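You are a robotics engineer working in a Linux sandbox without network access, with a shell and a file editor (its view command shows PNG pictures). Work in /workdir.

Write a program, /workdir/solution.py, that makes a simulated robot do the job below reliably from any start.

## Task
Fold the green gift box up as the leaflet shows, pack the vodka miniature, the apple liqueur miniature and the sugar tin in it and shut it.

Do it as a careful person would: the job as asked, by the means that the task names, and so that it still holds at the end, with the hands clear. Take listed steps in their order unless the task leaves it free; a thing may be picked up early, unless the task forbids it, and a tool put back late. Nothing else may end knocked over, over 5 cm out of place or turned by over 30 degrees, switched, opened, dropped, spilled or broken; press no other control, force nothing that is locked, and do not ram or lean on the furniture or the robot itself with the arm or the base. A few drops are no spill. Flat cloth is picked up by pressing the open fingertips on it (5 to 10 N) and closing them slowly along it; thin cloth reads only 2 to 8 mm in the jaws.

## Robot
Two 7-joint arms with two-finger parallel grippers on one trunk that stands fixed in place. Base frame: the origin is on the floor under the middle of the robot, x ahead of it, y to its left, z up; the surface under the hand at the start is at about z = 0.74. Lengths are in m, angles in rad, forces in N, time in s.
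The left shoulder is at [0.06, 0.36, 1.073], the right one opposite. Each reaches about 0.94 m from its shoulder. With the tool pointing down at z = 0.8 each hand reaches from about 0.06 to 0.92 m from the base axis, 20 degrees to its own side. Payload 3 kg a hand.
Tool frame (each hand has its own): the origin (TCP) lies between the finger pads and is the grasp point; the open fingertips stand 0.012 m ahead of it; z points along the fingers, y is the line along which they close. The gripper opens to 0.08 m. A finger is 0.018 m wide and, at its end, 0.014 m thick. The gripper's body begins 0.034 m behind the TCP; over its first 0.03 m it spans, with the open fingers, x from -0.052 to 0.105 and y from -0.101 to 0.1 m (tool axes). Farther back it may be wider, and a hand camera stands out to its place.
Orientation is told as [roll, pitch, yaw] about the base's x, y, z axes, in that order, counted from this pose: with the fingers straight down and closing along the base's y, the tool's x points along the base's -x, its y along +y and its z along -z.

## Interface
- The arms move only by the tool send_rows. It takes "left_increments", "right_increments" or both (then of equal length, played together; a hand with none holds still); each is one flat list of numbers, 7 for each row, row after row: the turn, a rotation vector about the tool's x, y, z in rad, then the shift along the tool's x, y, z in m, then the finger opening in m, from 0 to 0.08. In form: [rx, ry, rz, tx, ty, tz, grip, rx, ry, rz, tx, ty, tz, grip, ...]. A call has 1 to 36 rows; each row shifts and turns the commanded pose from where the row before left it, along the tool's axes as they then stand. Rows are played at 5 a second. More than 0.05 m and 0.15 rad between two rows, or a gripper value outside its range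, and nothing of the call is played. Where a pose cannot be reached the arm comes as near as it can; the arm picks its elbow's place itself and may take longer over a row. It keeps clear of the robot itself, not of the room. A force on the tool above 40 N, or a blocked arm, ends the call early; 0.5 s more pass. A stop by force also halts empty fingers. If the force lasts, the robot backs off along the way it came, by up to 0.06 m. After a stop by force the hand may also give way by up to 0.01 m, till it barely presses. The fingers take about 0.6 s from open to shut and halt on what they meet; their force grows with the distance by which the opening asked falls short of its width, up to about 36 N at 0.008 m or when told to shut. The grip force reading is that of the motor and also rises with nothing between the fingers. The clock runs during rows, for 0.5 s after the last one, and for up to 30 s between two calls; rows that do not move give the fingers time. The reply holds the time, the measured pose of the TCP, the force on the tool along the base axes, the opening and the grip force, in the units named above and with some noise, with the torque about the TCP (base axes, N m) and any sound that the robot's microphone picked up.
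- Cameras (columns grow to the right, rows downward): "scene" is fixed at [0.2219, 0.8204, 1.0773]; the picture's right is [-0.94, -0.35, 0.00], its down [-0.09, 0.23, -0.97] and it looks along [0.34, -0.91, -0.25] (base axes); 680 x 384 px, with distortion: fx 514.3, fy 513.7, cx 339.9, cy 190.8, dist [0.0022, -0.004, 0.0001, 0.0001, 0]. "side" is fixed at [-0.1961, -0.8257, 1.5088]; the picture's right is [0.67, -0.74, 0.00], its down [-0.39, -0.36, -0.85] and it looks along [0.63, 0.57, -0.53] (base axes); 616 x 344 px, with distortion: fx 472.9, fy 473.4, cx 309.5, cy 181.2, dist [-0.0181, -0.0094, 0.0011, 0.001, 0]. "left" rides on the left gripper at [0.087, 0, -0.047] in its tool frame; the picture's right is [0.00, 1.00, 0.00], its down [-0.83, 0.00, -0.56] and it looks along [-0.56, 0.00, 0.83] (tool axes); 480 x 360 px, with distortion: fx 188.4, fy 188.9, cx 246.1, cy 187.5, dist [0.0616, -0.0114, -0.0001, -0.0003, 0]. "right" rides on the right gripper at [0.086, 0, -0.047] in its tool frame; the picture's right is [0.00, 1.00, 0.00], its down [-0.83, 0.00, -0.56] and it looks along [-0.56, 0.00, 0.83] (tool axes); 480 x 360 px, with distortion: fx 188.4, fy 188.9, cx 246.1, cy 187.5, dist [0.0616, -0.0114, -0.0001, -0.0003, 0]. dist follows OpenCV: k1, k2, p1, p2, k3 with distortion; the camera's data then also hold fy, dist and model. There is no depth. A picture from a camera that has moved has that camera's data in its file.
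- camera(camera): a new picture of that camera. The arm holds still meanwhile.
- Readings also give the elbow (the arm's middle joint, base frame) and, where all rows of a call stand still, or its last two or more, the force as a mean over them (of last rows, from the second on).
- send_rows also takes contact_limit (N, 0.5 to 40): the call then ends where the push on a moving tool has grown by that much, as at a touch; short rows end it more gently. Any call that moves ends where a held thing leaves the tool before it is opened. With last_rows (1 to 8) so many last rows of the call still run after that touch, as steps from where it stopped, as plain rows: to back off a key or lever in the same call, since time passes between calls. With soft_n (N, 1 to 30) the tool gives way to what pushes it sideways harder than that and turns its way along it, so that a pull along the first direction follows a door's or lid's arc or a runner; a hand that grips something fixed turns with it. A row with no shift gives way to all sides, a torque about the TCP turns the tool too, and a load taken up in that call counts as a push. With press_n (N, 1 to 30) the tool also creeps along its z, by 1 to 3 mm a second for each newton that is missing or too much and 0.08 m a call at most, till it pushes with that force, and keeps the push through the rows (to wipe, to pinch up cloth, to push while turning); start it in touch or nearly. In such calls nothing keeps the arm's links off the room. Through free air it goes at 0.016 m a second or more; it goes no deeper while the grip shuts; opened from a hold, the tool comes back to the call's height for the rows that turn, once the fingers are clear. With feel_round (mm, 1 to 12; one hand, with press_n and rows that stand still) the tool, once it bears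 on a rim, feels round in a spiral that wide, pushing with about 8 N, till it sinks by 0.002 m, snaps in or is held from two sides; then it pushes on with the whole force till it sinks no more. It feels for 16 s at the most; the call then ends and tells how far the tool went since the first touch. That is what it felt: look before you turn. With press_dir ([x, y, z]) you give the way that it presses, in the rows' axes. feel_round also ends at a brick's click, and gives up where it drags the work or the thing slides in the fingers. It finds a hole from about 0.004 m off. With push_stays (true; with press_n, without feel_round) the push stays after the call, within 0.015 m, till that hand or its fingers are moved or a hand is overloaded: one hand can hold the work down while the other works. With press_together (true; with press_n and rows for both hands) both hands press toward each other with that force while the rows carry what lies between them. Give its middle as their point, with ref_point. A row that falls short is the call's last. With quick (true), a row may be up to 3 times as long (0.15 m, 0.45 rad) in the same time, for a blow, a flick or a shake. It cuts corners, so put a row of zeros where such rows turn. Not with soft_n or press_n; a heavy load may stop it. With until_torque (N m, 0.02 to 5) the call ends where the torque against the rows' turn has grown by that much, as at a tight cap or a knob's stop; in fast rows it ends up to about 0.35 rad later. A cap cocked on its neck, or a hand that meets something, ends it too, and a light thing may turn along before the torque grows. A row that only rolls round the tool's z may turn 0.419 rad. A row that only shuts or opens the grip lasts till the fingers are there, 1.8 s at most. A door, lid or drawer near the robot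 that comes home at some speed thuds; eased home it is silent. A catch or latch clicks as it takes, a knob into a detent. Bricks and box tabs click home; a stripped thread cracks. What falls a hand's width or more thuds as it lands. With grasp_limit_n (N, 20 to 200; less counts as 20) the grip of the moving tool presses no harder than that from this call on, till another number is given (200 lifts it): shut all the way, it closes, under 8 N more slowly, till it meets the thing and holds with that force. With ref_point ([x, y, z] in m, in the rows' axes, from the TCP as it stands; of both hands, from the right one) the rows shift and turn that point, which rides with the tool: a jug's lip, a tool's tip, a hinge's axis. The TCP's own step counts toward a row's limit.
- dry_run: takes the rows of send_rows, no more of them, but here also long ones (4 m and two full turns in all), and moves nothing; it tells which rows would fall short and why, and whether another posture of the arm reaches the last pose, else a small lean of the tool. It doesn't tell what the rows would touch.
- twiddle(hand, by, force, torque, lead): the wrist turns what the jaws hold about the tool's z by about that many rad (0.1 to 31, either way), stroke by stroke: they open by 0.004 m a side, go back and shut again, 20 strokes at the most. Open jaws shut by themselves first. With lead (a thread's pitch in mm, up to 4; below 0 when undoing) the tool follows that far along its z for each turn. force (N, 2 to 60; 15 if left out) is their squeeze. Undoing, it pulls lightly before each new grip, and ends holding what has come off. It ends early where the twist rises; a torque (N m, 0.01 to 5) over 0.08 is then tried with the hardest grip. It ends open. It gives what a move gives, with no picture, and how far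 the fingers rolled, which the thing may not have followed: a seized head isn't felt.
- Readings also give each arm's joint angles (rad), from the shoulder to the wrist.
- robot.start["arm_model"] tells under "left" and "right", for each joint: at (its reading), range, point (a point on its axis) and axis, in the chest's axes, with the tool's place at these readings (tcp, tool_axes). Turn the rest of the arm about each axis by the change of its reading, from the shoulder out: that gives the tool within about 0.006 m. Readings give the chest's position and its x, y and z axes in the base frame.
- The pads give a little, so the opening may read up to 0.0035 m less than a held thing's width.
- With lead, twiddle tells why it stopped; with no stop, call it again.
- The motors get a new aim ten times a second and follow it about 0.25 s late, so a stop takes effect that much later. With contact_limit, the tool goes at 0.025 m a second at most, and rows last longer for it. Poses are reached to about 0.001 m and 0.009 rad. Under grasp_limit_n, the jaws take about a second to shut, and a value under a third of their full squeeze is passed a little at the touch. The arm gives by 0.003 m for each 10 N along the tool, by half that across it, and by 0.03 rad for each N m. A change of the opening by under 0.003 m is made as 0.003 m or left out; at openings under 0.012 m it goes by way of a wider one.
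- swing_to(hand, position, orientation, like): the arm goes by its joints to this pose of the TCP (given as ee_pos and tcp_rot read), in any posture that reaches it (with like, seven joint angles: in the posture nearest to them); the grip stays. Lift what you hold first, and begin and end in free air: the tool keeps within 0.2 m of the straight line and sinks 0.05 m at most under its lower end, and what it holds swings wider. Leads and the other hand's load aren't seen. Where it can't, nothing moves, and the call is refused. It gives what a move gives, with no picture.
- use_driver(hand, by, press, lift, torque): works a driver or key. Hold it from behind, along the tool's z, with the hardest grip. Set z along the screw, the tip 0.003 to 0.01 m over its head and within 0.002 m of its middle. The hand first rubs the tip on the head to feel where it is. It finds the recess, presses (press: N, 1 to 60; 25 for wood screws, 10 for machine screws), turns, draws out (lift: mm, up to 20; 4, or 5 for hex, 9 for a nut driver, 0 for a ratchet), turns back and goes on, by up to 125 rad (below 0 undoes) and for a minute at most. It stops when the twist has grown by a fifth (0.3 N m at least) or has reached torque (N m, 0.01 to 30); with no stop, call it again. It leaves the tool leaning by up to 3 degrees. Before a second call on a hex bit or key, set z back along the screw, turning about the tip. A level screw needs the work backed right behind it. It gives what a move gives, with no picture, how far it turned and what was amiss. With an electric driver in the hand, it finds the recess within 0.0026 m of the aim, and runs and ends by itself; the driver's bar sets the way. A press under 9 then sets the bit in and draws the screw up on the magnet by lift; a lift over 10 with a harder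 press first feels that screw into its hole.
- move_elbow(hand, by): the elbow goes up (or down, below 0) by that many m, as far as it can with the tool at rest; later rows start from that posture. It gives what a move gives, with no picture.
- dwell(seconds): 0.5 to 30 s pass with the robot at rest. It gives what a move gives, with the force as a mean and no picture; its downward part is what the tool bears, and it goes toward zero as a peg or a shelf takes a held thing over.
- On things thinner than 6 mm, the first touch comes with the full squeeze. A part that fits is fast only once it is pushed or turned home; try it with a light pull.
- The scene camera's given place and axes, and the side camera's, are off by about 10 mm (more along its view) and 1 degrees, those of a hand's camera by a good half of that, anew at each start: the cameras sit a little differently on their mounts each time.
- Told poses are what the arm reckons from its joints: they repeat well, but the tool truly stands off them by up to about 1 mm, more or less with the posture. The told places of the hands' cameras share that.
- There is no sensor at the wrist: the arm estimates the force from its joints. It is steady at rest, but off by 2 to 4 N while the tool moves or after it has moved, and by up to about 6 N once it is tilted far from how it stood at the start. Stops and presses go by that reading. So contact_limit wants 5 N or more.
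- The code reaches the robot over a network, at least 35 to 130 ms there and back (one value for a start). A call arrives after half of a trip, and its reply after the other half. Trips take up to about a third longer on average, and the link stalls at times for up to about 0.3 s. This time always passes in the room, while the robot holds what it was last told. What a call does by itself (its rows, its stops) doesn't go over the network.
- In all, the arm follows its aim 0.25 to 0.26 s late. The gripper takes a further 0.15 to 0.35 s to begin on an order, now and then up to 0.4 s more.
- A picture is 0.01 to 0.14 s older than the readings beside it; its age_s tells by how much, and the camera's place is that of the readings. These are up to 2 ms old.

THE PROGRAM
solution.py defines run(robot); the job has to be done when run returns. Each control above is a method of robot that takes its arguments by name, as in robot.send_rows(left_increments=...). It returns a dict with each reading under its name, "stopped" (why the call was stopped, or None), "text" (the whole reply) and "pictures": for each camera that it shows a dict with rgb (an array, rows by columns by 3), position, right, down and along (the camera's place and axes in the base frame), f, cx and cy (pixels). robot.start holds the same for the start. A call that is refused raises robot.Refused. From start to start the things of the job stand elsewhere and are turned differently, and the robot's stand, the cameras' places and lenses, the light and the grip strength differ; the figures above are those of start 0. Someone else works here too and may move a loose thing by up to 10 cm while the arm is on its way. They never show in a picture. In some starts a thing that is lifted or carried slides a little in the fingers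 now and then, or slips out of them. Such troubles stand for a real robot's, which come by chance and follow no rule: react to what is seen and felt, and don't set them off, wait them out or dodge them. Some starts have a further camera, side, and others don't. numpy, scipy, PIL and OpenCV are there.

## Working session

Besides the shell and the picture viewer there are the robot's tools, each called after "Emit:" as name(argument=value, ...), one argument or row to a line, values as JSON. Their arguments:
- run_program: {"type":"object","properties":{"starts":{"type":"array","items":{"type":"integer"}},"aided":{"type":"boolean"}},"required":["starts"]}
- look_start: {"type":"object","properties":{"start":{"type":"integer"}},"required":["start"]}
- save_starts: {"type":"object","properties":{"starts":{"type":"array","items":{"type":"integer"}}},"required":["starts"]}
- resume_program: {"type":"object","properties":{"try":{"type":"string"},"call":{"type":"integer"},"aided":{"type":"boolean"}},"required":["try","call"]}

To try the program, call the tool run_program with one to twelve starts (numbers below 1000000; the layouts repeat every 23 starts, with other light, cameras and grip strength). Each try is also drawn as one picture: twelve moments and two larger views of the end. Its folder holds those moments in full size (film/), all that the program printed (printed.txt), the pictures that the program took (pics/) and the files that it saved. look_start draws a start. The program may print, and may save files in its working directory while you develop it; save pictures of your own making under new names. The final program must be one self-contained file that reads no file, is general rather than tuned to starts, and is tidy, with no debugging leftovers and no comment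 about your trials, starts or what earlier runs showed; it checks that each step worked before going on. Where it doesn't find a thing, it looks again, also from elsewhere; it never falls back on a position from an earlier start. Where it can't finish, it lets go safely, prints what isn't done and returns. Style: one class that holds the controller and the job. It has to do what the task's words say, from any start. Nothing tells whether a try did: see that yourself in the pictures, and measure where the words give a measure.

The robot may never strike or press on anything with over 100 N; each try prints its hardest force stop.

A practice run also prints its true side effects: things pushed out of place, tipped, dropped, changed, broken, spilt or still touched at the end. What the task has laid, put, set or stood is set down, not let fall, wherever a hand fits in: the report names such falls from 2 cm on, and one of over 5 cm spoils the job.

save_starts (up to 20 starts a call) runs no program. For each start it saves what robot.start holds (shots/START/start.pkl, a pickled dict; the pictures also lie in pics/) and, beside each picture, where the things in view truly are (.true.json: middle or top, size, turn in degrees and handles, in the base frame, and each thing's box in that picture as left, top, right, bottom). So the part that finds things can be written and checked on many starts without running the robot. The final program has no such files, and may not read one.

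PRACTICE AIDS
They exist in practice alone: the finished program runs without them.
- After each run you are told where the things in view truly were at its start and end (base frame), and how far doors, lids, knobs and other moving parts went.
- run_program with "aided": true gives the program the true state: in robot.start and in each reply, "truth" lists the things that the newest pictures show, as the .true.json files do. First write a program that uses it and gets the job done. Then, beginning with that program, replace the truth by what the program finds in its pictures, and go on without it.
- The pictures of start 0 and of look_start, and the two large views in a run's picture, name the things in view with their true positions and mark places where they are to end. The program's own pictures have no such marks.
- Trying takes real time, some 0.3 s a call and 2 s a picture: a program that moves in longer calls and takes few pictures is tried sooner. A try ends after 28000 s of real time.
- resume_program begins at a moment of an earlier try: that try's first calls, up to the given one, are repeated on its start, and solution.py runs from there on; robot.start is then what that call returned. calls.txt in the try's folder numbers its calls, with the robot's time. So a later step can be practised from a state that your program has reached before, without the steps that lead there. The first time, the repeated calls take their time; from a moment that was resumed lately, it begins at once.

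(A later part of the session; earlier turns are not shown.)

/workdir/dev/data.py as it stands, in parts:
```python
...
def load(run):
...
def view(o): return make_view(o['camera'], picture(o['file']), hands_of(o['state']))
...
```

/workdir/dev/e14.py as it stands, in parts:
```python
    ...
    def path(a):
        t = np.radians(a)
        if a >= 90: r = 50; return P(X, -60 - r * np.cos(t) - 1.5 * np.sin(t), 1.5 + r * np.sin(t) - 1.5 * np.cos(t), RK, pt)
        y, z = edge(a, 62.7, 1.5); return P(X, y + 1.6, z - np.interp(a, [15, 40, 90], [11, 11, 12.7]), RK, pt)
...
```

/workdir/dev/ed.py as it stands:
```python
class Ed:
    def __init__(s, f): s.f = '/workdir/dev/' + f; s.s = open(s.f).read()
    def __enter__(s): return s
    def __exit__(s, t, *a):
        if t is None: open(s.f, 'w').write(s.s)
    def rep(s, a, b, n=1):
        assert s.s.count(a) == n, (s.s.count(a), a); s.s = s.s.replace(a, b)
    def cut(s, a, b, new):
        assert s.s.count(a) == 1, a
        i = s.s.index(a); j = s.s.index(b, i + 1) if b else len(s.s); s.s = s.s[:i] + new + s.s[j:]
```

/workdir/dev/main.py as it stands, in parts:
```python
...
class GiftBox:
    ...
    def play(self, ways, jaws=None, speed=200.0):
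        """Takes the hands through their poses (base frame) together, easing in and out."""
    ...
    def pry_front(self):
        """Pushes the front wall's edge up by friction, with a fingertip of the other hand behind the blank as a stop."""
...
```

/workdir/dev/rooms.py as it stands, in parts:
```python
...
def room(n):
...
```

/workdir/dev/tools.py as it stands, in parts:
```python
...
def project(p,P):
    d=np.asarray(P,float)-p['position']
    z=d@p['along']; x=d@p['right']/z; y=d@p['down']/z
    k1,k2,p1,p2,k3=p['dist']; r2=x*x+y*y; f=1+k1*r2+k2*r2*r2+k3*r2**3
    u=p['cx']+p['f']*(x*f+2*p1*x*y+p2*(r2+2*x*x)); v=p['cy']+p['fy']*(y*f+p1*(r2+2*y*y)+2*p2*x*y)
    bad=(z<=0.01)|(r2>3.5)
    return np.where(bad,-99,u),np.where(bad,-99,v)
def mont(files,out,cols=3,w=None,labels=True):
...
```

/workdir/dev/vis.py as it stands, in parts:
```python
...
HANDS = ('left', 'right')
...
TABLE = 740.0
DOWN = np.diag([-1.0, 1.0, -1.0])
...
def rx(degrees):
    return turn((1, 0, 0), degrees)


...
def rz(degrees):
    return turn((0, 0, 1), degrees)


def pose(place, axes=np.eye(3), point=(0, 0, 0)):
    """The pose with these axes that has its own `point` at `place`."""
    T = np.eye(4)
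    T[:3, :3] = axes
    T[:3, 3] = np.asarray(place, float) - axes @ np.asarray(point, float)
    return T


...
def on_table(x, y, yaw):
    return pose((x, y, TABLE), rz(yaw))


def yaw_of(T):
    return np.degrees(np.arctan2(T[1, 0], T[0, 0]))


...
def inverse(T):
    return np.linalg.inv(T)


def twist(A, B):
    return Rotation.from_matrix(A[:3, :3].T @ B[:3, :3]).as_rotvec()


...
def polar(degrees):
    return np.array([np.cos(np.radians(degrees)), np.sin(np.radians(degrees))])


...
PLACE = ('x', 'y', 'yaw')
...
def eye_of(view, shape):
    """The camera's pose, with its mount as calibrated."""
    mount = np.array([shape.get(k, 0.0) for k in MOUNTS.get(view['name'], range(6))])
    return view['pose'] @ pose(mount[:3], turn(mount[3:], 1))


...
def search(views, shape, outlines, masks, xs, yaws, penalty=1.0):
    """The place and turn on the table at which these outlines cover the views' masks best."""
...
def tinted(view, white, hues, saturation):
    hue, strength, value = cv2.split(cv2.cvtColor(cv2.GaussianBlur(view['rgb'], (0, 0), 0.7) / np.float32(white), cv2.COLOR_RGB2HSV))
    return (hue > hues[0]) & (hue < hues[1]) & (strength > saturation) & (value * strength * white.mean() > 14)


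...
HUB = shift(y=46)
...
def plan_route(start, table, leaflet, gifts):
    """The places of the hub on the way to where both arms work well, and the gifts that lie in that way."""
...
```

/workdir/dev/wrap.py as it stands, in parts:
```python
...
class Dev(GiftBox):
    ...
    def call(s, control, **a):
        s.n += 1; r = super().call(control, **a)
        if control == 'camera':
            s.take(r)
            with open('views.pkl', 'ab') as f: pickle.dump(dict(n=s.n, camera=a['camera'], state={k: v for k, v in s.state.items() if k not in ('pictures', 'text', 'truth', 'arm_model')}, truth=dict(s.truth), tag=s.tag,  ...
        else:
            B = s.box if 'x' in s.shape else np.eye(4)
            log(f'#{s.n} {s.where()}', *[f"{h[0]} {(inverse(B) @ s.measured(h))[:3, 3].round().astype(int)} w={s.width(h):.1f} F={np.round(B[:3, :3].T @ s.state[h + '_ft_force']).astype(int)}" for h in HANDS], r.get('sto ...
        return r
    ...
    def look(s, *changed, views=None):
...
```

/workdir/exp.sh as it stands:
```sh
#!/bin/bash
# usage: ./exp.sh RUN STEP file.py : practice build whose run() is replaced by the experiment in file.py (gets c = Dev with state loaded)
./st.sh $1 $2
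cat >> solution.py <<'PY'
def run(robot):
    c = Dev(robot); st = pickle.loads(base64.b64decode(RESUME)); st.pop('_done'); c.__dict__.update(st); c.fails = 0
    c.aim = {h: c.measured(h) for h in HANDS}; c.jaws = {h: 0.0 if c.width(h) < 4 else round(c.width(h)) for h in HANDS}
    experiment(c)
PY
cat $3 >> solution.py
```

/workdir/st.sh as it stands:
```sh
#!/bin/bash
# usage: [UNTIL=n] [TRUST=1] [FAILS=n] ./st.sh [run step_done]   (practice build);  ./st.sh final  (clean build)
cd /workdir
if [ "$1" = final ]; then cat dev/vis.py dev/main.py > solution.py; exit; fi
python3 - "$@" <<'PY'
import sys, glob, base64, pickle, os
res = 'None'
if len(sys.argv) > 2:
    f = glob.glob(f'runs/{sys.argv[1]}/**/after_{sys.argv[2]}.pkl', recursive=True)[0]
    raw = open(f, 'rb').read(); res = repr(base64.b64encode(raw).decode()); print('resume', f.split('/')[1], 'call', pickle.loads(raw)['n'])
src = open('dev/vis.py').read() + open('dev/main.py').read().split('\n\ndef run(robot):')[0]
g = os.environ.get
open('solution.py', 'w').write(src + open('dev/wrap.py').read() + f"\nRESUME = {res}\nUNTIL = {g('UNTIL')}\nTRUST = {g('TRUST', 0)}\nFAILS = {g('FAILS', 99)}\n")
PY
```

```bash
cd /workdir && tail -12 runs/061_start5/log.txt | cut -c1-160; echo; sed -n '/== 2/,$p' runs/061_start11/log.txt | head -14 | cut -c1-160; echo; sed -n '/SPOT/,$p' runs/061_start3/log.txt | cut -c1-160; echo; tail -7 runs/061_start22/log.txt | cut -c1-160; cat dev/fake.py | head -60
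```

```text
== 2 raise the front wall
#25 raise_front/watch/come_in l [-290   41  169] w=0.0 F=[ 0 -2  2] r [ 92  55 104] w=0.0 F=[ 0  3 -3] 
#26 watch/come_in/swing l [-290  -10  170] w=0.0 F=[-2  0  1] r [ 92  55 104] w=0.0 F=[-1  3 -2] 
#27 raise_front/watch/come_in l [-226  -10  170] w=79.7 F=[-2 -1  0] r [ 92  54 104] w=0.0 F=[ 0  4 -2] 
#28 raise_front/watch/come_in l [-226  -10  170] w=79.7 F=[-2 -1  0] r [291  55 170] w=0.0 F=[ 0  2 -3] 
#29 watch/come_in/swing l [-225  -10  170] w=79.7 F=[-1 -1  0] r [290 -10 170] w=0.0 F=[ 2  4 -2] 
#30 raise_front/watch/come_in l [-225  -10  170] w=79.7 F=[-1 -1  1] r [225 -10 170] w=79.5 F=[ 0  1 -2] 
#32 LOOK raise_front/watch/look 0.81 0.4s d=[-0.2  0.1  0.1]
#33 raise_front/pry_front/hover l [ -79 -165   92] w=75.6 F=[-1 -1  1] r [136  80  88] w=79.5 F=[-1  2 -2] 
#34 back_off/back_off/let_go l [ -79 -165   92] w=75.6 F=[-1 -1  1] r [136  80  88] w=79.5 F=[-1  2 -2] 
#35 back_off/back_off l [ -78 -165   92] w=75.6 F=[-1 -2  1] r [137  83 171] w=79.5 F=[ 1  2 -3] 
#36 back_off/back_off l [ -78 -164  101] w=75.6 F=[-1 -1  0] r [137  83 171] w=79.5 F=[ 1  3 -3] 

== 2 raise the front wall
#31 raise_front/watch/come_in l [-291   26  169] w=0.0 F=[1 0 0] r [ 91  65 103] w=0.0 F=[-1  1 -2] 
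#32 watch/come_in/swing l [-290  -10  170] w=0.0 F=[ 0  0 -1] r [ 90  64 103] w=0.0 F=[ 0  1 -3] 
#33 raise_front/watch/come_in l [-225  -10  170] w=80.0 F=[ 1  0 -2] r [ 91  65 104] w=0.0 F=[ 0  1 -3] 
#34 raise_front/watch/come_in l [-225  -10  170] w=80.0 F=[2 0 0] r [291  64 169] w=0.0 F=[ 0  0 -1] 
#35 watch/come_in/swing l [-225  -10  170] w=80.0 F=[1 0 0] r [290 -10 170] w=0.0 F=[ 1  0 -1] 
#36 raise_front/watch/come_in l [-225  -10  170] w=80.0 F=[2 0 0] r [225 -10 170] w=79.5 F=[ 1  1 -1] 
#38 LOOK raise_front/watch/look 0.79 0.4s d=[-0.9 -2.4 -0.1]
#39 raise_front/pry_front/hover l [-130   86   83] w=80.0 F=[ 0  0 -1] r [  60 -183   83] w=75.5 F=[ 1  1 -1] 
#41 LOOK pry_front/hover/look 0.81 0.1s d=[-1.2 -1.7 -0. ]
#42 raise_front/pry_front l [-130   86   22] w=80.0 F=[1 0 0] r [ -51 -184   58] w=75.5 F=[ 1  1 -1] 
#43 back_off/back_off l [-130   86   22] w=80.0 F=[1 0 0] r [ -50 -183  169] w=75.5 F=[ 0  0 -2] 
#44 back_off/back_off/let_go l [-130   86   22] w=80.0 F=[1 0 0] r [ -50 -183  169] w=75.5 F=[ 0  0 -2] 
#45 back_off/back_off l [-131   88  170] w=80.0 F=[ 2 -1  0] r [ -50 -183  169] w=75.5 F=[ 0  0 -2] 

#17 SPOT vodka (array([ 300.7, -421.7]), 77) (array([ 303., -418.,  750.]), 75.0, 0)
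#17 SPOT apple (array([ 514.3, -393.7]), 59) (array([ 514., -389.,  750.]), 63.0, 0)
#17 SPOT sugar (array([582.2,  86.2]), 0) (array([583.,  87., 749.]), -23.0, 0)
== 1 lay the blank out
#18 put_aside/pick/fly l [-95  39  70] w=80.1 F=[0 0 0] r [125  49 330] w=80.1 F=[ 1 -2 -3] 
#19 pick/fly/swing l [-95  39  70] w=80.1 F=[-2  0 -1] r [415 137 330] w=80.1 F=[-1 -2  0] 
#20 put_aside/pick/fly l [-95  39 330] w=80.1 F=[ 0  0 -1] r [414 137 330] w=80.1 F=[ 0 -1  0] 
#21 pick/fly/swing l [-210  190  330] w=80.1 F=[1 0 0] r [414 137 330] w=80.1 F=[ 0 -2  1] 
#22 lay_out/put_aside/pick l [-209  190  203] w=80.1 F=[0 0 0] r [414 137 330] w=80.1 F=[ 1 -1  1] 
#23 SPOT sugar False (array([583.,  87., 749.]), -23.0, 0)
#24 back_off/back_off l [-209  190  272] w=80.1 F=[0 0 0] r [414 137 330] w=80.1 F=[ 1 -1  1] 
#25 pick/fly/swing l [-209  190  272] w=80.1 F=[0 0 0] r [414 137 330] w=80.1 F=[ 1 -1  1] 
#26 pick/fly/swing l [-210  190  330] w=80.1 F=[ 0  0 -2] r [414 137 330] w=80.1 F=[0 0 0] 
#27 lay_out/put_aside/pick l [-209  190  203] w=80.1 F=[ 0 -1  0] r [414 137 330] w=80.1 F=[0 0 0] 
#28 SPOT sugar False (array([583.,  87., 749.]), -23.0, 0)

#265 LOOK pack/look 0.82 0.1s d=[ 0.2  0.9 -0.4]
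#266 pick/fly/swing l [-422   23  330] w=80.2 F=[2 0 0] r [294 -25 380] w=79.8 F=[-3 -2  0] 
#267 pick/fly/swing l [-422   23  330] w=80.2 F=[1 0 0] r [242 234 330] w=79.8 F=[ 0  0 -2] 
#268 pack/pick l [-422   23  330] w=80.2 F=[1 0 0] r [242 234 198] w=79.8 F=[-2 -2 -2] 
#269 SPOT apple (array([ 673. , -192.5]), 124) (array([ 673., -192.,  750.]), 126.0, 0)
#270 pack/pick l [-422   23  330] w=80.2 F=[1 0 0] r [241 230  88] w=79.8 F=[-2 -1  0] 
#271 SPOT apple (array([ 711.4, -135.1]), 129) (array([ 711., -137.,  750.]), 127.0, 0)
"""Kinematic stand-in for the robot: reports reach errors and arm-arm distance."""
import re, os, sys, pickle, json, glob, importlib.util, io, contextlib
sys.path.insert(0, '/workdir/dev')
from geo import *
from lib0 import rpy_of, rv
class Fake:
    fake = True
    class Refused(Exception): pass
    def __init__(s, n):
        s.start = pickle.load(open(f'/workdir/shots/{n}/start.pkl', 'rb'))
        s.things = sum([json.load(open(f))['things'] for f in glob.glob(f'/workdir/shots/{n}/pics/*.true.json')], [])
        s.start['truth'] = s.things
        s.q = {h: np.array(s.start[h + '_joint angles']) for h in ('left', 'right')}
        s.T = {h: pose(s.start[h + '_ee_pos'], rot_of(s.start[h + '_tcp_rot'])) for h in s.q}
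        s.w = {h: .08 for h in s.q}; s.t = 0; s.n = 0; s.log = []
    def rep(s):
        o = {'clock': round(s.t, 1), 'stopped': None, 'text': '', 'truth': s.things}
        for h in s.q:
            o.update({h + '_ee_pos': s.T[h][:3, 3].copy(), h + '_tcp_rot': rpy_of(s.T[h][:3, :3]), h + '_ft_force': np.zeros(3), h + '_torque': np.zeros(3), h + '_grip_width': s.w[h], h + '_gripper_force': 0., h + '_joint angles': s.q[h], h + '_elbow': frames(h, s.q[h])[3][:3, 3]})
        return o
    def send_rows(s, left_increments=None, right_increments=None, **kw):
        rows = {h: np.reshape(v, (-1, 7)) for h, v in (('left', left_increments), ('right', right_increments)) if v is not None}
        s.n += 1; worst = 0; near = (999,); low = (999,)
        for i in range(len(next(iter(rows.values())))):
            for h, r in rows.items():
                r = r[i]; assert np.linalg.norm(r[:3]) <= .1501 and np.linalg.norm(r[3:6]) <= .05 and 0 <= r[6] <= .08, r
                s.T[h] = s.T[h] @ pose(r[3:6], rv(r[:3])); s.w[h] = r[6]
                s.q[h], e = ik(h, s.T[h], s.q[h]); worst = max(worst, e)
                if e > .002 and e == worst and os.environ.get('Q'): print(s.n, h, np.round(s.q[h], 2), (s.T[h][:3, 3] * 1e3).round(), s.T[h][:3, 2].round(1), round(e * 1e3))
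            A = {h: arm_parts(h, s.q[h], s.w[h]) for h in s.q}
            near = min(near, nearest(A['left'], A['right'])[0])
            low = min([low] + [(round(float(V[:, 2].min() - .74) * 1e3, 1), h, k) for h in A for k, V in A[h].items() if k[0] != 'f'])
            s.t += .2
        s.t += .6
        if worst > .002 or near[0] < 15 or low[0] < 15: s.log.append(f'call {s.n}: reach err {worst*1e3:.0f} near {near} low {low}')
        return s.rep()
    def camera(s, camera):
        s.n += 1; return {'pictures': {camera: s.start['pictures'].get(camera)}, 'truth': s.things}
    def move_elbow(s, hand, by):
        q = s.q[hand]; z0 = frames(hand, q)[3][2, 3]; sg = 1 if hand == 'left' else -1
        for _ in range(200):
            F = frames(hand, q)
            if abs(F[3][2, 3] - z0) >= abs(by): break
            n = np.linalg.svd(jac(hand, F))[2][-1] * .02
            if (frames(hand, q + n)[3][1, 3] - F[3][1, 3]) * sg * by > 0: n = -n
            q, e = ik(hand, s.T[hand], q + n)
        s.q[hand] = q; s.n += 1; s.log.append(f'elbow {hand} {np.round(q,2)} {np.round(F[3][:3,3],2)}'); return s.rep()
    def swing_to(s, hand, position, orientation, like=None):
        s.T[hand] = pose(position, rot_of(orientation)); s.q[hand], e = ik(hand, s.T[hand], like, 100); s.n += 1
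        if e > .002: s.log.append(f'swing {hand} err {e}')
        return s.rep()
    def dwell(s, seconds): s.n += 1; return s.rep()
if __name__ == '__main__':
    spec = importlib.util.spec_from_file_location('sol', '/workdir/solution.py'); m = importlib.util.module_from_spec(spec); spec.loader.exec_module(m)
    for n in sys.argv[1:]:
        f = Fake(int(n))
        out = io.StringIO()
        with contextlib.redirect_stdout(out): m.run(f)
        print(' '.join(f'{a}:{b}' for a, b in re.findall(r'== (\w+) done at call (\d+)', out.getvalue())))
        print(n, 'calls', f.n, 't %.0f' % f.t); print('\n'.join('   ' + l for l in [l for l in f.log if int((re.findall(r'call (\d+)', l) or [9999])[0]) >= int(os.environ.get('FROM', 0))][:20]))
```

```bash
cd /workdir && grep LOOK runs/061_start20/log.txt | cut -c1-150 | sed -n '1,36p'; sed -n '/^#23[3-9] /p;/^#24[0-9] /p' runs/061_start20/log.txt | cut -c1-150
```

```text
#42 LOOK lay_out/look 0.81 0.1s d=[-0.7  0.5  0.1]
#50 LOOK lay_out/drag_to/look 0.91 0.7s d=[-0.3  0.3 -0.1]
#56 LOOK lay_out/drag_to/look 0.87 0.7s d=[-0.2 -0.1 -0.2]
#62 LOOK lay_out/drag_to/look 0.83 0.8s d=[-0.   0.1  0. ]
#68 LOOK lay_out/drag_to/look 0.83 0.8s d=[-0.2 -0.4  0. ]
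#74 LOOK lay_out/drag_to/look 0.84 0.9s d=[ 0.3  0.5 -0.1]
#80 LOOK lay_out/drag_to/look 0.86 0.7s d=[ 0.5  0.2 -0.1]
#86 LOOK lay_out/drag_to/look 0.91 0.7s d=[0.  0.1 0. ]
#92 LOOK lay_out/drag_to/look 0.90 0.1s d=[ 0.  -0.2  0. ]
#98 LOOK lay_out/drag_to/look 0.90 0.1s d=[-0.4  0.3  0.1]
#106 LOOK raise_front/watch/look 0.84 0.4s d=[-0.6 -0.2 -0.1]
#109 LOOK pry_front/hover/look 0.81 0.1s d=[-0.5  0.1 -0.2]
#118 LOOK raise_front/look 0.81 0.4s d=[ 0.2 -0.1 -0.1]
#126 LOOK raise_front/crease/look 0.85 1.1s d=[-0.5 -0.2 -0.1] F=88.1+0.2 lfe=-12.7+0.2 rfe=-12.7-0.0
#134 LOOK fold_ears/watch/look 0.85 0.8s d=[-0.5 -0.3 -0.1] rfe=-12.7+0.2 rbe=0.1+0.2
#138 LOOK hold_front/hover/look 0.83 0.1s d=[-0.5 -0.3  0. ]
#142 LOOK fold_ears/look 0.82 0.1s d=[-0.4 -0.2 -0.1]
#150 LOOK fold_ears/crease/look 0.86 0.5s d=[-0.4 -0.2 -0. ]
#156 LOOK fold_ears/crease/look 0.86 0.4s d=[-0.4 -0.1 -0.1] rfe=85.8-2.6
#164 LOOK fold_ears/start_side/look 0.82 0.7s d=[ 0.1  0.1 -0.1] rfe=85.8-3.1 ro=26.2-0.7 rt=7.8+5.0 ri=4.2-4.2
#174 LOOK fold_ears/watch/look 0.86 0.7s d=[-0.1 -0.3  0.1] lfe=-12.7-0.4 lbe=0.4-0.3 rfe=85.8-3.1 rbe=85.7+4.4 rt=7.8+4.5 ri=4.2-4.2
#178 LOOK hold_front/hover/look 0.83 0.1s d=[-0.2 -0.1 -0. ] rbe=85.7+3.5 rt=7.8+5.3 ri=4.2-4.2
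#182 LOOK fold_ears/look 0.80 0.1s d=[ 0.6 -0.2  0. ] rbe=85.7+2.8 rt=7.8+5.3 ri=4.2-4.2
#190 LOOK fold_ears/crease/look 0.81 0.4s d=[ 0.2 -0.6 -0.1] rt=7.8+5.3 ri=4.2-4.2
#196 LOOK fold_ears/crease/look 0.81 0.3s d=[ 0.2  0.5 -0.1] lfe=86.1+1.9 rt=7.8+5.3 ri=4.2-4.2
#206 LOOK close_right_side/watch/look 0.90 0.9s d=[-0.  -0.7 -0.1] rbe=85.6+3.2 ro=26.0-0.2 rt=7.8+4.2 ri=4.2-4.2
#210 LOOK hold_front/hover/look 0.85 0.1s d=[ 0.2 -0.5 -0.1] rt=7.8+6.1 ri=4.2-4.2
#214 LOOK close_right_side/look 0.85 0.1s d=[-0.   0.2  0. ] rt=7.8+6.1 ri=4.2-4.2
#226 LOOK close_right_side/raise_back/look 0.86 0.4s d=[-0. -0.  0.] B=25.9+0.7 rt=7.8+6.1 ri=4.2-4.2
#233 LOOK close_right_side/raise_back/look 0.82 0.5s d=[-0.2  1.2 -0.1] B=86.8-0.1 ri=4.2-4.2
#259 LOOK close_right_side/watch/look 0.76 1.7s d=[-0.4 -0.3 -0.2] ro=47.4+8.6 rt=49.9-37.6 ri=54.5-54.5
#263 LOOK hold_front/hover/look 0.60 0.1s d=[-0.2 -0.3 -0.1] ro=47.4+8.8 rt=49.9-37.7 ri=54.5-54.5
#267 LOOK close_right_side/look 0.75 0.1s d=[-0.7  0.3 -0.1] ro=47.4+9.1 rt=49.9-37.7 ri=54.5-54.5
#277 LOOK close_right_side/raise_back/look 0.65 0.4s d=[-0.3  2.3 -0. ] B=88.2-0.5 rt=49.9-38.1 ri=54.5-54.5
#233 LOOK close_right_side/raise_back/look 0.82 0.5s d=[-0.2  1.2 -0.1] B=86.8-0.1 ri=4.2-4.2
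#234 close_right_side/roll_side/come_in l [-117   24   39] w=2.9 F=[-1 -1  2] r [290 -10 170] w=80.0 F=[-1 -1  3] 
#235 roll_side/come_in/swing l [-117   24   39] w=2.9 F=[0 0 2] r [290   0 170] w=80.0 F=[0 0 1] 
#236 close_right_side/roll_side/come_in l [-117   24   39] w=2.9 F=[ 0 -1  2] r [283   0  46] w=44.1 F=[ 1 -1  4] 
#237 close_right_side/roll_side l [-117   25   39] w=2.9 F=[-2  0  2] r [93  0 76] w=44.1 F=[-1  1  7] 
#238 close_right_side/roll_side l [-116   24   38] w=2.9 F=[ 3 -2  2] r [95  0 45] w=26.0 F=[-1  1  3] 
#239 close_right_side/roll_side/latch_side l [-117   24   38] w=2.9 F=[ 1 -2  2] r [95  0 38] w=30.2 F=[0 0 4] 
#240 close_right_side/roll_side/latch_side l [-119   26   38] w=2.9 F=[-4  0  1] r [97  1 38] w=11.0 F=[ 7 -1  4] 
#241 close_right_side/roll_side/latch_side l [-118   25   38] w=2.9 F=[-2 -1  2] r [99  0 39] w=8.9 F=[4 2 8] 
#242 roll_side/latch_side/let_go l [-116   24   38] w=2.9 F=[ 1 -2  1] r [99  0 39] w=40.1 F=[0 2 2] 
#243 roll_side/latch_side/let_go l [-117   25   38] w=2.9 F=[ 0 -2  2] r [ 99   0 102] w=40.1 F=[2 0 0] 
#244 close_right_side/roll_side/latch_side l [-117   25   38] w=2.9 F=[ 1 -2  1] r [ 99   0 102] w=0.0 F=[2 0 0] 
#245 close_right_side/roll_side/latch_side l [-117   24   38] w=2.9 F=[ 1 -2  1] r [99  0 84] w=0.0 F=[0 2 0] 
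#246 close_right_side/roll_side/latch_side l [-117   24   38] w=2.9 F=[ 1 -1  1] r [99  0 79] w=0.0 F=[ 3  0 11] 
#247 close_right_side/roll_side/latch_side l [-117   24   38] w=2.9 F=[ 1 -2  1] r [100   0 111] w=30.0 F=[0 0 2] 
#248 close_right_side/roll_side/latch_side l [-117   25   38] w=2.9 F=[ 1 -1 -1] r [96  0 74] w=30.2 F=[ 2 -1  6] stopped in row 7 (right hand): the f
#249 back_off/back_off l [-117   25   38] w=2.9 F=[ 1 -2  1] r [ 87   0 169] w=30.0 F=[2 1 0] 
```

```bash
cd /workdir && cat > /tmp/a.py <<'E'
import sys; sys.path.insert(0,'/workdir/dev')
from data import *
from tools import mont
O=load('061_start3'); st=pickle.load(open(glob.glob('/workdir/runs/061_start3/**/after_0.pkl',recursive=True)[0],'rb'))
ims=[]
print([(o['n'],o['camera']) for o in O], st['whites'])
for o in O:
    if o['n'] in (3,7,23):
        v=view(o); m=tinted(v,st['whites'][v['name']],(25,55),0.38); im=v['rgb'][...,::-1].astype('u1').copy(); im2=im.copy(); im2[m]=(255,0,255)
        u,w=project(v,eye_of(v,st['shape']),np.array([583,87,755.])).astype(int)
        ims+=[im,im[w-30:w+30,u-40:u+40],im2[w-30:w+30,u-40:u+40]]
mont(ims,'/workdir/v/m.png',3,400)
E
python3 /tmp/a.py
cd dev && python3 - <<'E'
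from ed import Ed
with Ed('wrap.py') as e:
    e.rep("*re.findall('heard.*', r.get('text', '')))", "*re.findall('heard.*', r.get('text', '')), *[l + str(np.round([s.state[h + '_joint angles'] for h in HANDS], 2).tolist()) for l in r.get('text', '').split('\\n') if 'short' in l])")
E
cd ..; cat > dev/y2.py <<'E'
def experiment(c):
    c.look()
    try: c.pry_front()
    except Trouble as t: print(t, c.state['text'])
    r = c.robot.dry_run(left_increments=[0, 0, 0, 0, -0.05, 0, 0.08, 0, 0, 0, 0, 0.15, 0, 0.08]); print({k: v for k, v in r.items() if k != 'truth'})
    r = c.robot.dry_run(left_increments=[0, 0, 0, 0, 0, 0, 0.08]); print(r['text'])
E
./exp.sh 061_start5 1 dev/y2.py
```

```text
[(3, 'left'), (4, 'right'), (7, 'left'), (8, 'right'), (10, 'left'), (11, 'right'), (13, 'left'), (14, 'right'), (16, 'left'), (17, 'right'), (23, 'left'), (28, 'left'), (29, 'scene'), (30, 'left'), (31, 'right')] {'left': array([170., 167., 160.], dtype=float32), 'right': array([164., 157., 147.], dtype=float32)}
resume 061_start5 call 24
```

View /workdir/v/m.png

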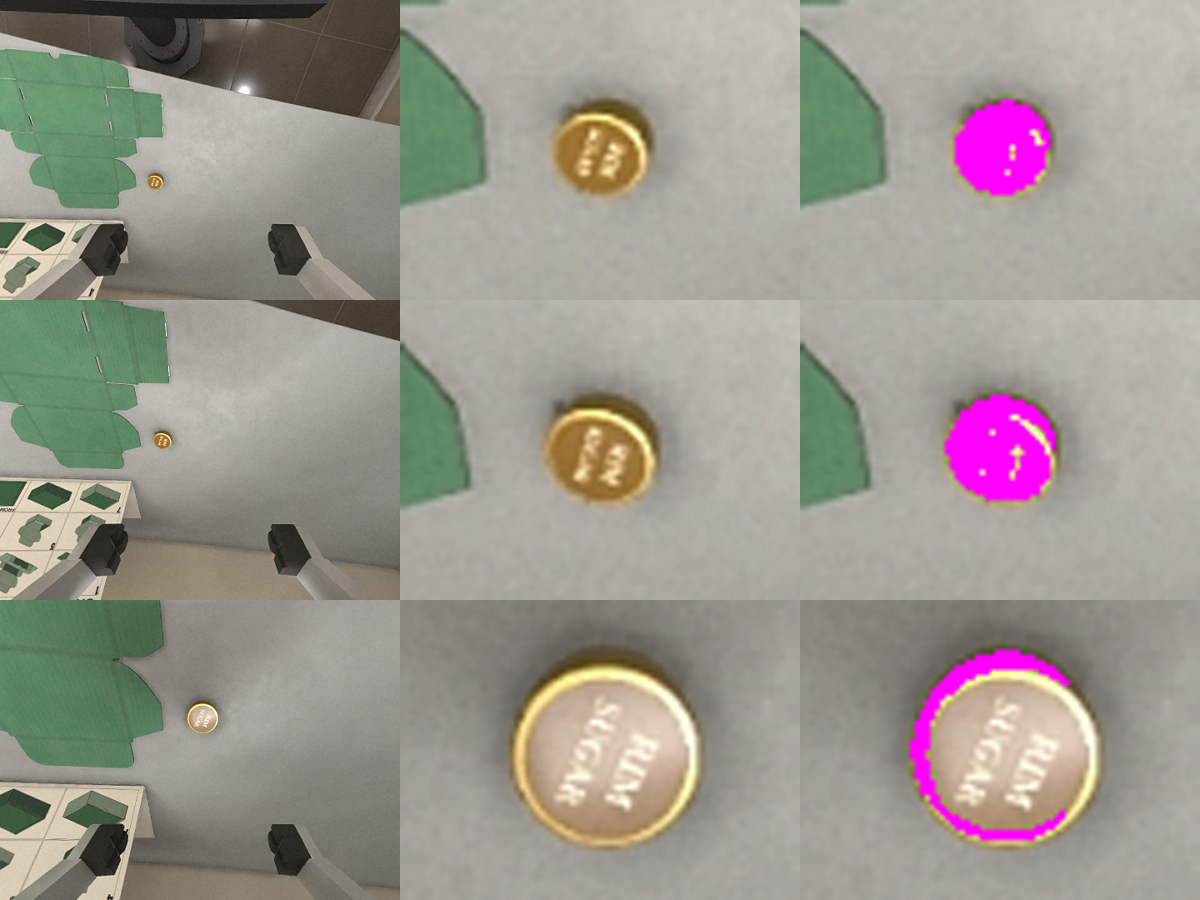

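Emit:
resume_program(
  try="061_start5",
  call=30,
)

```text
start 5: the program ran to its end; ended at 58 s after 5 calls; force stops 0; side effects: none; picture: runs/062_start5/film.png
truly, at the start (base frame, m): green gift box middle [0.471, 0.147, 0.741], turned -79.0 degrees; vodka miniature middle [0.66, -0.153, 0.75], turned 3.0 degrees; green gift box inside top [0.475, 0.148, 0.743], turned -79.0 degrees; apple liqueur miniature middle [0.69, -0.038, 0.75], turned -108.0 degrees; sugar tin middle [0.605, 0.422, 0.749], turned 95.0 degrees; green gift box left wall top middle [0.44, 0.314, 0.741], turned to 0.0 degrees (shut 90.0, open 0.0); green gift box left back ear middle [0.538, 0.289, 0.741], turned to 0.0 degrees (shut 90.0, open 0.0); green gift box left outer wall middle [0.446, 0.28, 0.741], turned to 0.0 degrees (shut 90.0, open 0.0); green gift box left inner wall middle [0.433, 0.348, 0.741], turned to 0.0 degrees (shut 90.0, open 0.0); green gift box left lid wing middle [0.632, 0.295, 0.741], turned to 0.0 degrees (shut 90.0, open 0.0); green gift box left front ear middle [0.357, 0.255, 0.741], turned to -0.0 degrees (shut 90.0, open 0.0); green gift box back wall middle [0.563, 0.165, 0.741], turned to -0.0 degrees (shut 90.0, open 0.0); green gift box right inner wall middle [0.509, -0.053, 0.741], turned to 0.0 degrees (shut 90.0, open 0.0); green gift box right wall top middle [0.503, -0.02, 0.741], turned to 0.0 degrees (shut 90.0, open 0.0); green gift box right back ear middle [0.585, 0.039, 0.741], turned to 0.0 degrees (shut 90.0, open 0.0); green gift box lid middle [0.653, 0.182, 0.741], turned to -0.0 degrees (shut 90.0, open 0.0)
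truly, at the end (base frame, m): green gift box middle [0.485, 0.166, 0.742], turned -87.0 degrees; vodka miniature middle [0.66, -0.153, 0.75], turned 3.0 degrees; green gift box inside top [0.489, 0.166, 0.743], turned -87.0 degrees; apple liqueur miniature middle [0.69, -0.038, 0.75], turned -108.0 degrees; sugar tin middle [0.605, 0.422, 0.749], turned 95.0 degrees; green gift box right back ear middle [0.584, 0.044, 0.742], turned to 0.0 degrees (shut 90.0, open 0.0); green gift box right outer wall middle [0.493, 0.031, 0.742], turned to 0.0 degrees (shut 90.0, open 0.0); green gift box right wall top middle [0.495, -0.004, 0.742], turned to -0.0 degrees (shut 90.0, open 0.0); green gift box left front ear middle [0.386, 0.288, 0.742], turned to 0.0 degrees (shut 90.0, open 0.0); green gift box right inner wall middle [0.497, -0.038, 0.742], turned to -0.0 degrees (shut 90.0, open 0.0); green gift box front wall middle [0.392, 0.16, 0.742], turned to 0.0 degrees (shut 90.0, open 0.0); green gift box right lid wing middle [0.677, 0.062, 0.742], turned to 0.0 degrees (shut 90.0, open 0.0); green gift box back wall middle [0.578, 0.171, 0.741], turned to -0.0 degrees (shut 90.0, open 0.0); green gift box right front ear middle [0.401, 0.033, 0.742], turned to 0.0 degrees (shut 90.0, open 0.0); green gift box left outer wall middle [0.477, 0.301, 0.742], turned to 0.0 degrees (shut 90.0, open 0.0); green gift box lid middle [0.669, 0.177, 0.742], turned to 0.0 degrees (shut 90.0, open 0.0)
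truly, parts that move: green gift box left wall top turns from 90 (shut) to 0 (open) degrees: 0 at the start, 0 to 0 on the way, -0 at the end; green gift box left back ear turns from 90 (shut) to 0 (open) degrees: 0 at the start, 0 to 0 on the way, 0 at the end; green gift box left outer wall turns from 90 (shut) to 0 (open) degrees: 0 at the start, 0 to 0 on the way, 0 at the end; green gift box left inner wall turns from 90 (shut) to 0 (open) degrees: 0 at the start, 0 to 0 on the way, -0 at the end; green gift box left lid wing turns from 90 (shut) to 0 (open) degrees: 0 at the start, 0 to 0 on the way, 0 at the end; green gift box left front ear turns from 90 (shut) to 0 (open) degrees: -0 at the start, -0 to -0 on the way, 0 at the end; green gift box back wall turns from 90 (shut) to 0 (open) degrees: -0 at the start, -0 to -0 on the way, -0 at the end; green gift box right inner wall turns from 90 (shut) to 0 (open) degrees: 0 at the start, 0 to 0 on the way, -0 at the end
a pose was out of reach clock: 57.6
left_ee_pos: [0.319, 0.2369, 0.8346]
left_tcp_rot: [0.004, -0.042, -1.512]
left_ft_force: [-1.8, -0.4, 3.2]
left_torque: [0.07, -0.15, 0.13]
left_grip_width: 0.0756
left_gripper_force: 0.1
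left_joint angles: [-1.805, 0.26, 1.955, 3.033, -0.81, 0.278, -0.562]
left_elbow: [0.1229, 0.4279, 1.3861]
left hand out of reach, approached as far as the arm can: row 8 (row 8: the arm would meet the robot's body; short by 0.004 m and 0.0 rad)
right_ee_pos: [0.5695, 0.0303, 0.833]
right_tcp_rot: [0.028, -0.038, 1.635]
right_ft_force: [1.2, -1.3, -1.1]
right_torque: [-0.04, 0.04, 0.07]
right_grip_width: 0.0795
right_gripper_force: 0.0
right_joint angles: [-0.257, 1.025, 1.056, 1.78, -1.007, 1.0, -0.431]
right_elbow: [0.3598, -0.3639, 1.2029]
left joints allow a turn about the tool's z of: [0.0, -2.618]
right joints allow a turn about the tool's z of: [3.665, -3.316]
chest position: [0.0, -0.0002, 1.073]
chest axes: [[1.0, 0.0001, 0.0], [-0.0001, 1.0, 0.0002], [0.0, -0.0002, 1.0]]
{'stopped': None, 'text': "left hand would fall short: row 1 (row 1: the arm would meet the robot's body; short by 0.05 m and 0.0 rad; another posture of the arm reaches the last pose)", 'left hand would fall short': "row 1 (row 1: the arm would meet the robot's body; short by 0.05 m and 0.0 rad; another posture of the arm reaches the last pose)", 'pictures': {}}
every row is in reach
```

```bash
cd /workdir
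sed -n '/^def arm_parts/,/^def /p;/^def nearest/,/^def /p;/^def ik/,/^def /p' dev/geo.py; cat dev/rooms.py; python3 - <<'E'
import sys; sys.path.insert(0,'dev')
import rooms; from vis import *
for n in range(23):
    r=rooms.room(n); B=on_table(*(r['shape'][k] for k in PLACE)); h=np.array([*(B@HUB)[:2,3],r['shape']['yaw']])
    route,w=plan_route(h,r['table'],r['leaflet'],r['gifts']); G=on_table(*route[-1])@inverse(HUB)
    print(n,'start',np.round([r['shape'][k] for k in PLACE]),'goal',G[:2,3].round(),route[-1][2],len(route),[x[:5] for x in w],'table',r['table'][:2,3].round(),round(yaw_of(r['table'])),'leaf',r['leaflet'][:2,3].round(),round(yaw_of(r['leaflet'])))
E
```

```text
def ik(h, T, r=None, n=30):
    r = HOME.copy() if r is None else np.array(r, float)
    for _ in range(n):
        F = frames(h, r); e = np.r_[T[:3, 3] - F[7][:3, 3], logR(T[:3, :3] @ F[7][:3, :3].T)]
        if np.abs(e).max() < 1e-4: break
        J = jac(h, F); free = np.ones(7)
        for _k in range(3):
            Jf = J * free; d = Jf.T @ np.linalg.solve(Jf @ Jf.T + 1e-4 * np.eye(6), e)
            d *= min(1, 0.3 / np.abs(d).max()); bad = ((r + d < LO) | (r + d > HI)) & (free > 0)
            if not bad.any(): break
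            free[bad] = 0
        r = np.clip(r + d, LO, HI)
    return r, float(np.linalg.norm(e[:3]) + 0.1 * np.linalg.norm(e[3:]))
def track(h, T, r=None):
def arm_parts(h, r, w):
    F = frames(h, r); P = hand_at(F[7], w)
    m = FLIP[h]
    P['l4'] = tf(F[3], LINK[3] * [1, 1, m] / 1e3); P['l5a'] = tf(F[4], LINK[4][0] * [1, m, 1] / 1e3); P['l5b'] = tf(F[4], LINK[4][1] * [1, m, 1] / 1e3); P['l6'] = tf(F[5], LINK[5] * [1, 1, m] / 1e3)
    return P
def dist(A, B):
def nearest(PA, PB, k=1, skip=()):
    out = []
    for a, A in PA.items():
        for b, B in PB.items():
            if (a, b) in skip: continue
            gap = np.linalg.norm(np.maximum(0, np.maximum(A.min(0) - B.max(0), B.min(0) - A.max(0))))
            out.append((gap, a, b))
    out.sort(); res = []
    for g, a, b in out:
        if len(res) >= k and g > sorted(res)[k - 1][0] / 1e3: break
        res.append((round(dist(PA[a], PB[b]) * 1e3, 1), a, b))
    return sorted(res)[:k]
def mirror(p): return [(-x, y) for x, y in p]
"""Table, leaflet, blank and gifts for the 23 layouts (from start pictures + truth); draws the planned routes."""
import sys, os, time; sys.path.insert(0,'/workdir/dev')
from data import *; from tools import mont; from lay import truth
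def room(n):
    f=f'/workdir/dev/rooms/{n}.pkl'
    if os.path.exists(f): return pickle.load(open(f,'rb'))
    st=pickle.load(open(f'/workdir/shots/{n}/start.pkl','rb')); t=truth(n); b=t['green gift box']
    V={c:make_view(c,p,hands_of(st)) for c,p in st['pictures'].items()}
    s=dict(x=b['centre'][0]*1e3,y=b['centre'][1]*1e3,yaw=b['yaw'])
    tb=find_table([V[c] for c in ('scene','side') if c in V],s); wh={c:table_colour(V[c],s,tb) for c in HANDS}
    r=dict(shape=s,table=tb,leaflet=find_leaflet([V[h] for h in HANDS],s,wh),gifts={k:on_table(*np.array(t[k]['centre'][:2])*1e3,t[k]['yaw']) for k in GIFTS})
    os.makedirs('/workdir/dev/rooms',exist_ok=True); pickle.dump(r,open(f,'wb')); return r
if __name__=='__main__':
    ims=[]
    for n in range(23):
        r=room(n); s=r['shape']; t0=time.time(); hub=np.array([*(placed(s)[0]@HUB)[:2,3],s['yaw']])
        route,way=plan_route(hub,r['table'],r['leaflet'],r['gifts'])
        print(n,route.round().astype(int).tolist(),[w[0] for w in way],round(time.time()-t0,1))
        im=np.full((250,320,3),255,'u1')
        def q(P): return np.int32(np.c_[(700-P[:,1])/4,(1100-P[:,0])/4])
        cv2.polylines(im,[q(moved(r['table'],[(900,0,0),(0,0,0),(0,1300,0)]))],False,(0,0,0))
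        for p,c in zip(route,[(200,230,200),(230,200,200),(230,200,200)][:len(route)-1]+[(0,150,0)]):
            cv2.polylines(im,[q(moved(on_table(*p)@inverse(HUB),o)) for o in outlines_of({})],True,c) if c!=(200,230,200) else [cv2.fillPoly(im,[q(moved(on_table(*p)@inverse(HUB),o))],c) for o in outlines_of({})]
        for p in q(moved(r['leaflet'],TENT_FOOT)): cv2.circle(im,tuple(p),1,(0,0,255),-1)
        for k,T in r['gifts'].items(): cv2.fillPoly(im,[cv2.convexHull(q(moved(T,GIFTS[k].form.solid)))],(255,0,255) if k in way else (255,120,0))
        cv2.putText(im,str(n),(5,20),0,.7,(0,0,0),2); ims.append(im)
    mont(ims,'/workdir/v/m.png',6,320)
0 start [609.  87. 177.] goal [518. 112.] -93.0 2 ['sugar'] table [ 375. -388.] 1 leaf [ 878. -100.] -11
1 start [ 481.   28. -110.] goal [470.  30.] -90.0 2 [] table [ 359. -339.] 8 leaf [845.  34.] 9
2 start [ 470.   23. -105.] goal [470.  -2.] -87.0 2 [] table [ 285. -350.] -7 leaf [829. -82.] 2
3 start [ 383. -113.  -93.] goal [454.  58.] -87.0 4 ['sugar'] table [ 175. -442.] -12 leaf [ 726. -244.] -5
4 start [407. 105. -87.] goal [454. 142.] -93.0 2 [] table [ 379. -225.] 10 leaf [773. 260.] 16
5 start [471. 147. -79.] goal [494. 168.] -87.0 2 [] table [ 358. -237.] 7 leaf [836. 138.] -5
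6 start [564. -11. -76.] goal [510.  -0.] -90.0 2 [] table [ 387. -403.] -3 leaf [906. -72.] -9
7 start [ 503.  148. -110.] goal [470.  88.] -87.0 2 [] table [ 411. -384.] 6 leaf [862. 142.] 24
8 start [ 449.   73. -112.] goal [438.  40.] -90.0 2 [] table [ 206. -401.] -2 leaf [836. -24.] -18
9 start [415. 116. -86.] goal [438. 102.] -93.0 2 [] table [ 273. -236.] -6 leaf [773. -14.] -9
10 start [568.  20. -27.] goal [470. 108.] -87.0 4 ['sugar'] table [ 324. -174.] 5 leaf [860.  84.] 9
11 start [ 403.  173. -111.] goal [390. 202.] -93.0 4 [] table [ 245. -199.] 4 leaf [715. 184.] -2
12 start [ 398.  -53. -109.] goal [462.  30.] -90.0 2 [] table [ 212. -364.] -10 leaf [ 781. -180.] -4
13 start [520.  38. -85.] goal [518.  35.] -84.0 2 [] table [ 318. -307.] -10 leaf [899.  36.] -28
14 start [ 471.   -9. -106.] goal [462.  -0.] -90.0 2 [] table [ 319. -388.] -4 leaf [851.   4.] 9
15 start [491.  72. -87.] goal [470. 110.] -90.0 2 [] table [ 355. -245.] 2 leaf [849.  44.] 4
16 start [479. 112. -75.] goal [462. 100.] -90.0 2 [] table [ 326. -251.] 0 leaf [808. 210.] 4
17 start [382. 106. -65.] goal [422. 122.] -93.0 2 [] table [ 317. -273.] 8 leaf [756.  74.] 6
18 start [ 527.   11. -107.] goal [502.  60.] -90.0 2 [] table [ 320. -295.] -10 leaf [884.  20.] 2
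19 start [466. 109. -51.] goal [446. 142.] -93.0 4 [] table [ 391. -265.] 15 leaf [816. 178.] 30
20 start [554. -59.  70.] goal [478.  38.] -87.0 4 ['sugar'] table [ 233. -427.] -6 leaf [ 773. -178.] -12
21 start [ 533.  -91. -124.] goal [470.  10.] -90.0 2 [] table [ 221. -364.] -15 leaf [ 832. -240.] -5
22 start [477.  67. -93.] goal [454.  62.] -93.0 2 [] table [ 240. -272.] -10 leaf [828. -32.] -19
```

```bash
cd /workdir && cat > dev/y3.py <<'E'
def experiment(c):
    def probe(hand, way):
        rows, A = [], c.aim[hand]
        for T in way: rows += [float(v) for v in (*twist(A, T), *(A[:3, :3].T @ (T[:3, 3] - A[:3, 3])) / 1e3, 0.076)]; A = T
        t = c.robot.dry_run(**{hand + '_increments': rows})['text']; m = re.search(r'\(row (\d+): ([^;]*)', t)
        return (int(m[1]) - 1, m[2]) if m else (len(way) - 1, 'ok')
    why = {}
    def code(w): return why.setdefault(w, chr(97 + len(why)))
    for yaw, lean in ((-90, 0), (-90, 25), (0, 0), (80, 0)):
        for z in (15, 50, 100, 170, 330):
            out = []
            for phi in (-45, -20, 0, 25):
                rs = range(400, 150, -10); i, w = probe('left', [pose((*((60, 360) + r * polar(phi)), TABLE + z), rx(-lean) @ rz(yaw) @ DOWN) for r in rs]); out.append(f'{rs[i]}{code(w)}')
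            print(yaw, lean, z, *out)
    c.play({'left': [pose((420, 620, 1000), c.aim['left'][:3, :3])]})
    for z in (13, 70, 160):
        out = []
        for y in range(-200, 351, 50):
            xs = range(400, 120, -10); i, w = probe('right', [pose((x, y, TABLE + z), rz(90) @ DOWN) for x in xs]); out.append(f'{y}:{xs[i]}{code(w)}')
        print('right', z, *out)
    print(why)
E
./exp.sh 061_start5 1 dev/y3.py
```

```text
resume 061_start5 call 24
```

Emit:
resume_program(
  try="061_start5",
  call=30,
)

```text
start 5: the program ran to its end; ended at 72 s after 117 calls; force stops 0; side effects: none; picture: runs/063_start5/film.png
truly, at the start (base frame, m): green gift box middle [0.471, 0.147, 0.741], turned -79.0 degrees; vodka miniature middle [0.66, -0.153, 0.75], turned 3.0 degrees; green gift box inside top [0.475, 0.148, 0.743], turned -79.0 degrees; apple liqueur miniature middle [0.69, -0.038, 0.75], turned -108.0 degrees; sugar tin middle [0.605, 0.422, 0.749], turned 95.0 degrees; green gift box left wall top middle [0.44, 0.314, 0.741], turned to 0.0 degrees (shut 90.0, open 0.0); green gift box left back ear middle [0.538, 0.289, 0.741], turned to 0.0 degrees (shut 90.0, open 0.0); green gift box left outer wall middle [0.446, 0.28, 0.741], turned to 0.0 degrees (shut 90.0, open 0.0); green gift box left inner wall middle [0.433, 0.348, 0.741], turned to 0.0 degrees (shut 90.0, open 0.0); green gift box left lid wing middle [0.632, 0.295, 0.741], turned to 0.0 degrees (shut 90.0, open 0.0); green gift box left front ear middle [0.357, 0.255, 0.741], turned to -0.0 degrees (shut 90.0, open 0.0); green gift box back wall middle [0.563, 0.165, 0.741], turned to -0.0 degrees (shut 90.0, open 0.0); green gift box right inner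 wall middle [0.509, -0.053, 0.741], turned to 0.0 degrees (shut 90.0, open 0.0); green gift box right wall top middle [0.503, -0.02, 0.741], turned to 0.0 degrees (shut 90.0, open 0.0); green gift box right back ear middle [0.585, 0.039, 0.741], turned to 0.0 degrees (shut 90.0, open 0.0); green gift box lid middle [0.653, 0.182, 0.741], turned to -0.0 degrees (shut 90.0, open 0.0)
truly, at the end (base frame, m): green gift box middle [0.485, 0.166, 0.742], turned -87.0 degrees; vodka miniature middle [0.66, -0.153, 0.75], turned 3.0 degrees; green gift box inside top [0.489, 0.166, 0.743], turned -87.0 degrees; apple liqueur miniature middle [0.69, -0.038, 0.75], turned -108.0 degrees; sugar tin middle [0.605, 0.422, 0.749], turned 95.0 degrees; green gift box right inner wall middle [0.497, -0.038, 0.742], turned to -0.0 degrees (shut 90.0, open 0.0); green gift box right wall top middle [0.495, -0.004, 0.742], turned to -0.0 degrees (shut 90.0, open 0.0); green gift box right outer wall middle [0.493, 0.031, 0.742], turned to 0.0 degrees (shut 90.0, open 0.0); green gift box right front ear middle [0.401, 0.033, 0.742], turned to 0.0 degrees (shut 90.0, open 0.0); green gift box right back ear middle [0.584, 0.044, 0.742], turned to 0.0 degrees (shut 90.0, open 0.0); green gift box right lid wing middle [0.677, 0.062, 0.742], turned to 0.0 degrees (shut 90.0, open 0.0); green gift box front wall middle [0.392, 0.16, 0.742], turned to 0.0 degrees (shut 90.0, open 0.0); green gift box back wall middle [0.578, 0.171, 0.741], turned to -0.0 degrees (shut 90.0, open 0.0); green gift box lid middle [0.669, 0.177, 0.742], turned to 0.0 degrees (shut 90.0, open 0.0); green gift box left inner wall middle [0.473, 0.37, 0.742], turned to -0.0 degrees (shut 90.0, open 0.0);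 green gift box left wall top middle [0.475, 0.335, 0.742], turned to -0.0 degrees (shut 90.0, open 0.0)
truly, parts that move: green gift box left wall top turns from 90 (shut) to 0 (open) degrees: 0 at the start, 0 to 0 on the way, -0 at the end; green gift box left back ear turns from 90 (shut) to 0 (open) degrees: 0 at the start, 0 to 0 on the way, 0 at the end; green gift box left outer wall turns from 90 (shut) to 0 (open) degrees: 0 at the start, 0 to 0 on the way, 0 at the end; green gift box left inner wall turns from 90 (shut) to 0 (open) degrees: 0 at the start, 0 to 0 on the way, -0 at the end; green gift box left lid wing turns from 90 (shut) to 0 (open) degrees: 0 at the start, 0 to 0 on the way, 0 at the end; green gift box left front ear turns from 90 (shut) to 0 (open) degrees: -0 at the start, -0 to -0 on the way, 0 at the end; green gift box back wall turns from 90 (shut) to 0 (open) degrees: -0 at the start, -0 to -0 on the way, -0 at the end; green gift box right inner wall turns from 90 (shut) to 0 (open) degrees: 0 at the start, 0 to 0 on the way, -0 at the end
-90 0 15 210a 190a 190a 180a
-90 0 50 190b 190b 190b 190c
-90 0 100 280a 280a 280a 280a
-90 0 170 270a 270a 270a 270a
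-90 0 330 160d 160d 160a 200a
-90 25 15 220a 200a 190a 170a
-90 25 50 220e 200f 210e 180e
-90 25 100 240a 270b 260g 200e
-90 25 170 330a 300a 270a 230a
-90 25 330 240h 190h 170a 180a
0 0 15 160a 200a 200a 180a
0 0 50 190b 190b 190b 190c
0 0 100 250e 250e 250e 250e
0 0 170 280a 270a 270a 270a
0 0 330 160d 160d 160a 180a
80 0 15 220a 200a 190a 170a
80 0 50 190b 200a 190b 190c
80 0 100 250e 250e 250e 250e
80 0 170 400i 280j 270a 270a
80 0 330 400i 160k 160a 180a
right 13 -200:210a -150:210a -100:210a -50:210a 0:210a 50:210a 100:210a 150:210a 200:210a 250:210a 300:240a 350:250a
right 70 -200:290a -150:250a -100:170a -50:130d 0:130d 50:130d 100:130d 150:130d 200:130d 250:170a 300:230a 350:240a
right 160 -200:250h -150:190h -100:130d -50:130d 0:130d 50:130d 100:130d 150:130d 200:130d 250:130d 300:200l 350:220l
{"the arm would meet the robot's body": 'a', 'joint 3, 4 at its end (1 is at the shoulder)': 'b', 'joint 1, 3, 4 at its end (1 is at the shoulder)': 'c', 'ok': 'd', 'joint 4 at its end (1 is at the shoulder)': 'e', 'joint 4, 6 at its end (1 is at the shoulder)': 'f', 'joint 1, 4 at its end (1 is at the shoulder)': 'g', 'joint 2, 4 at its end (1 is at the shoulder)': 'h', 'joint 3, 7 at its end (1 is at the shoulder)': 'i', 'joint 4, 7 at its end (1 is at the shoulder)': 'j', 'joint 3, 4, 7 at its end (1 is at the shoulder)': 'k', 'the arm would meet the other arm': 'l'}
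```

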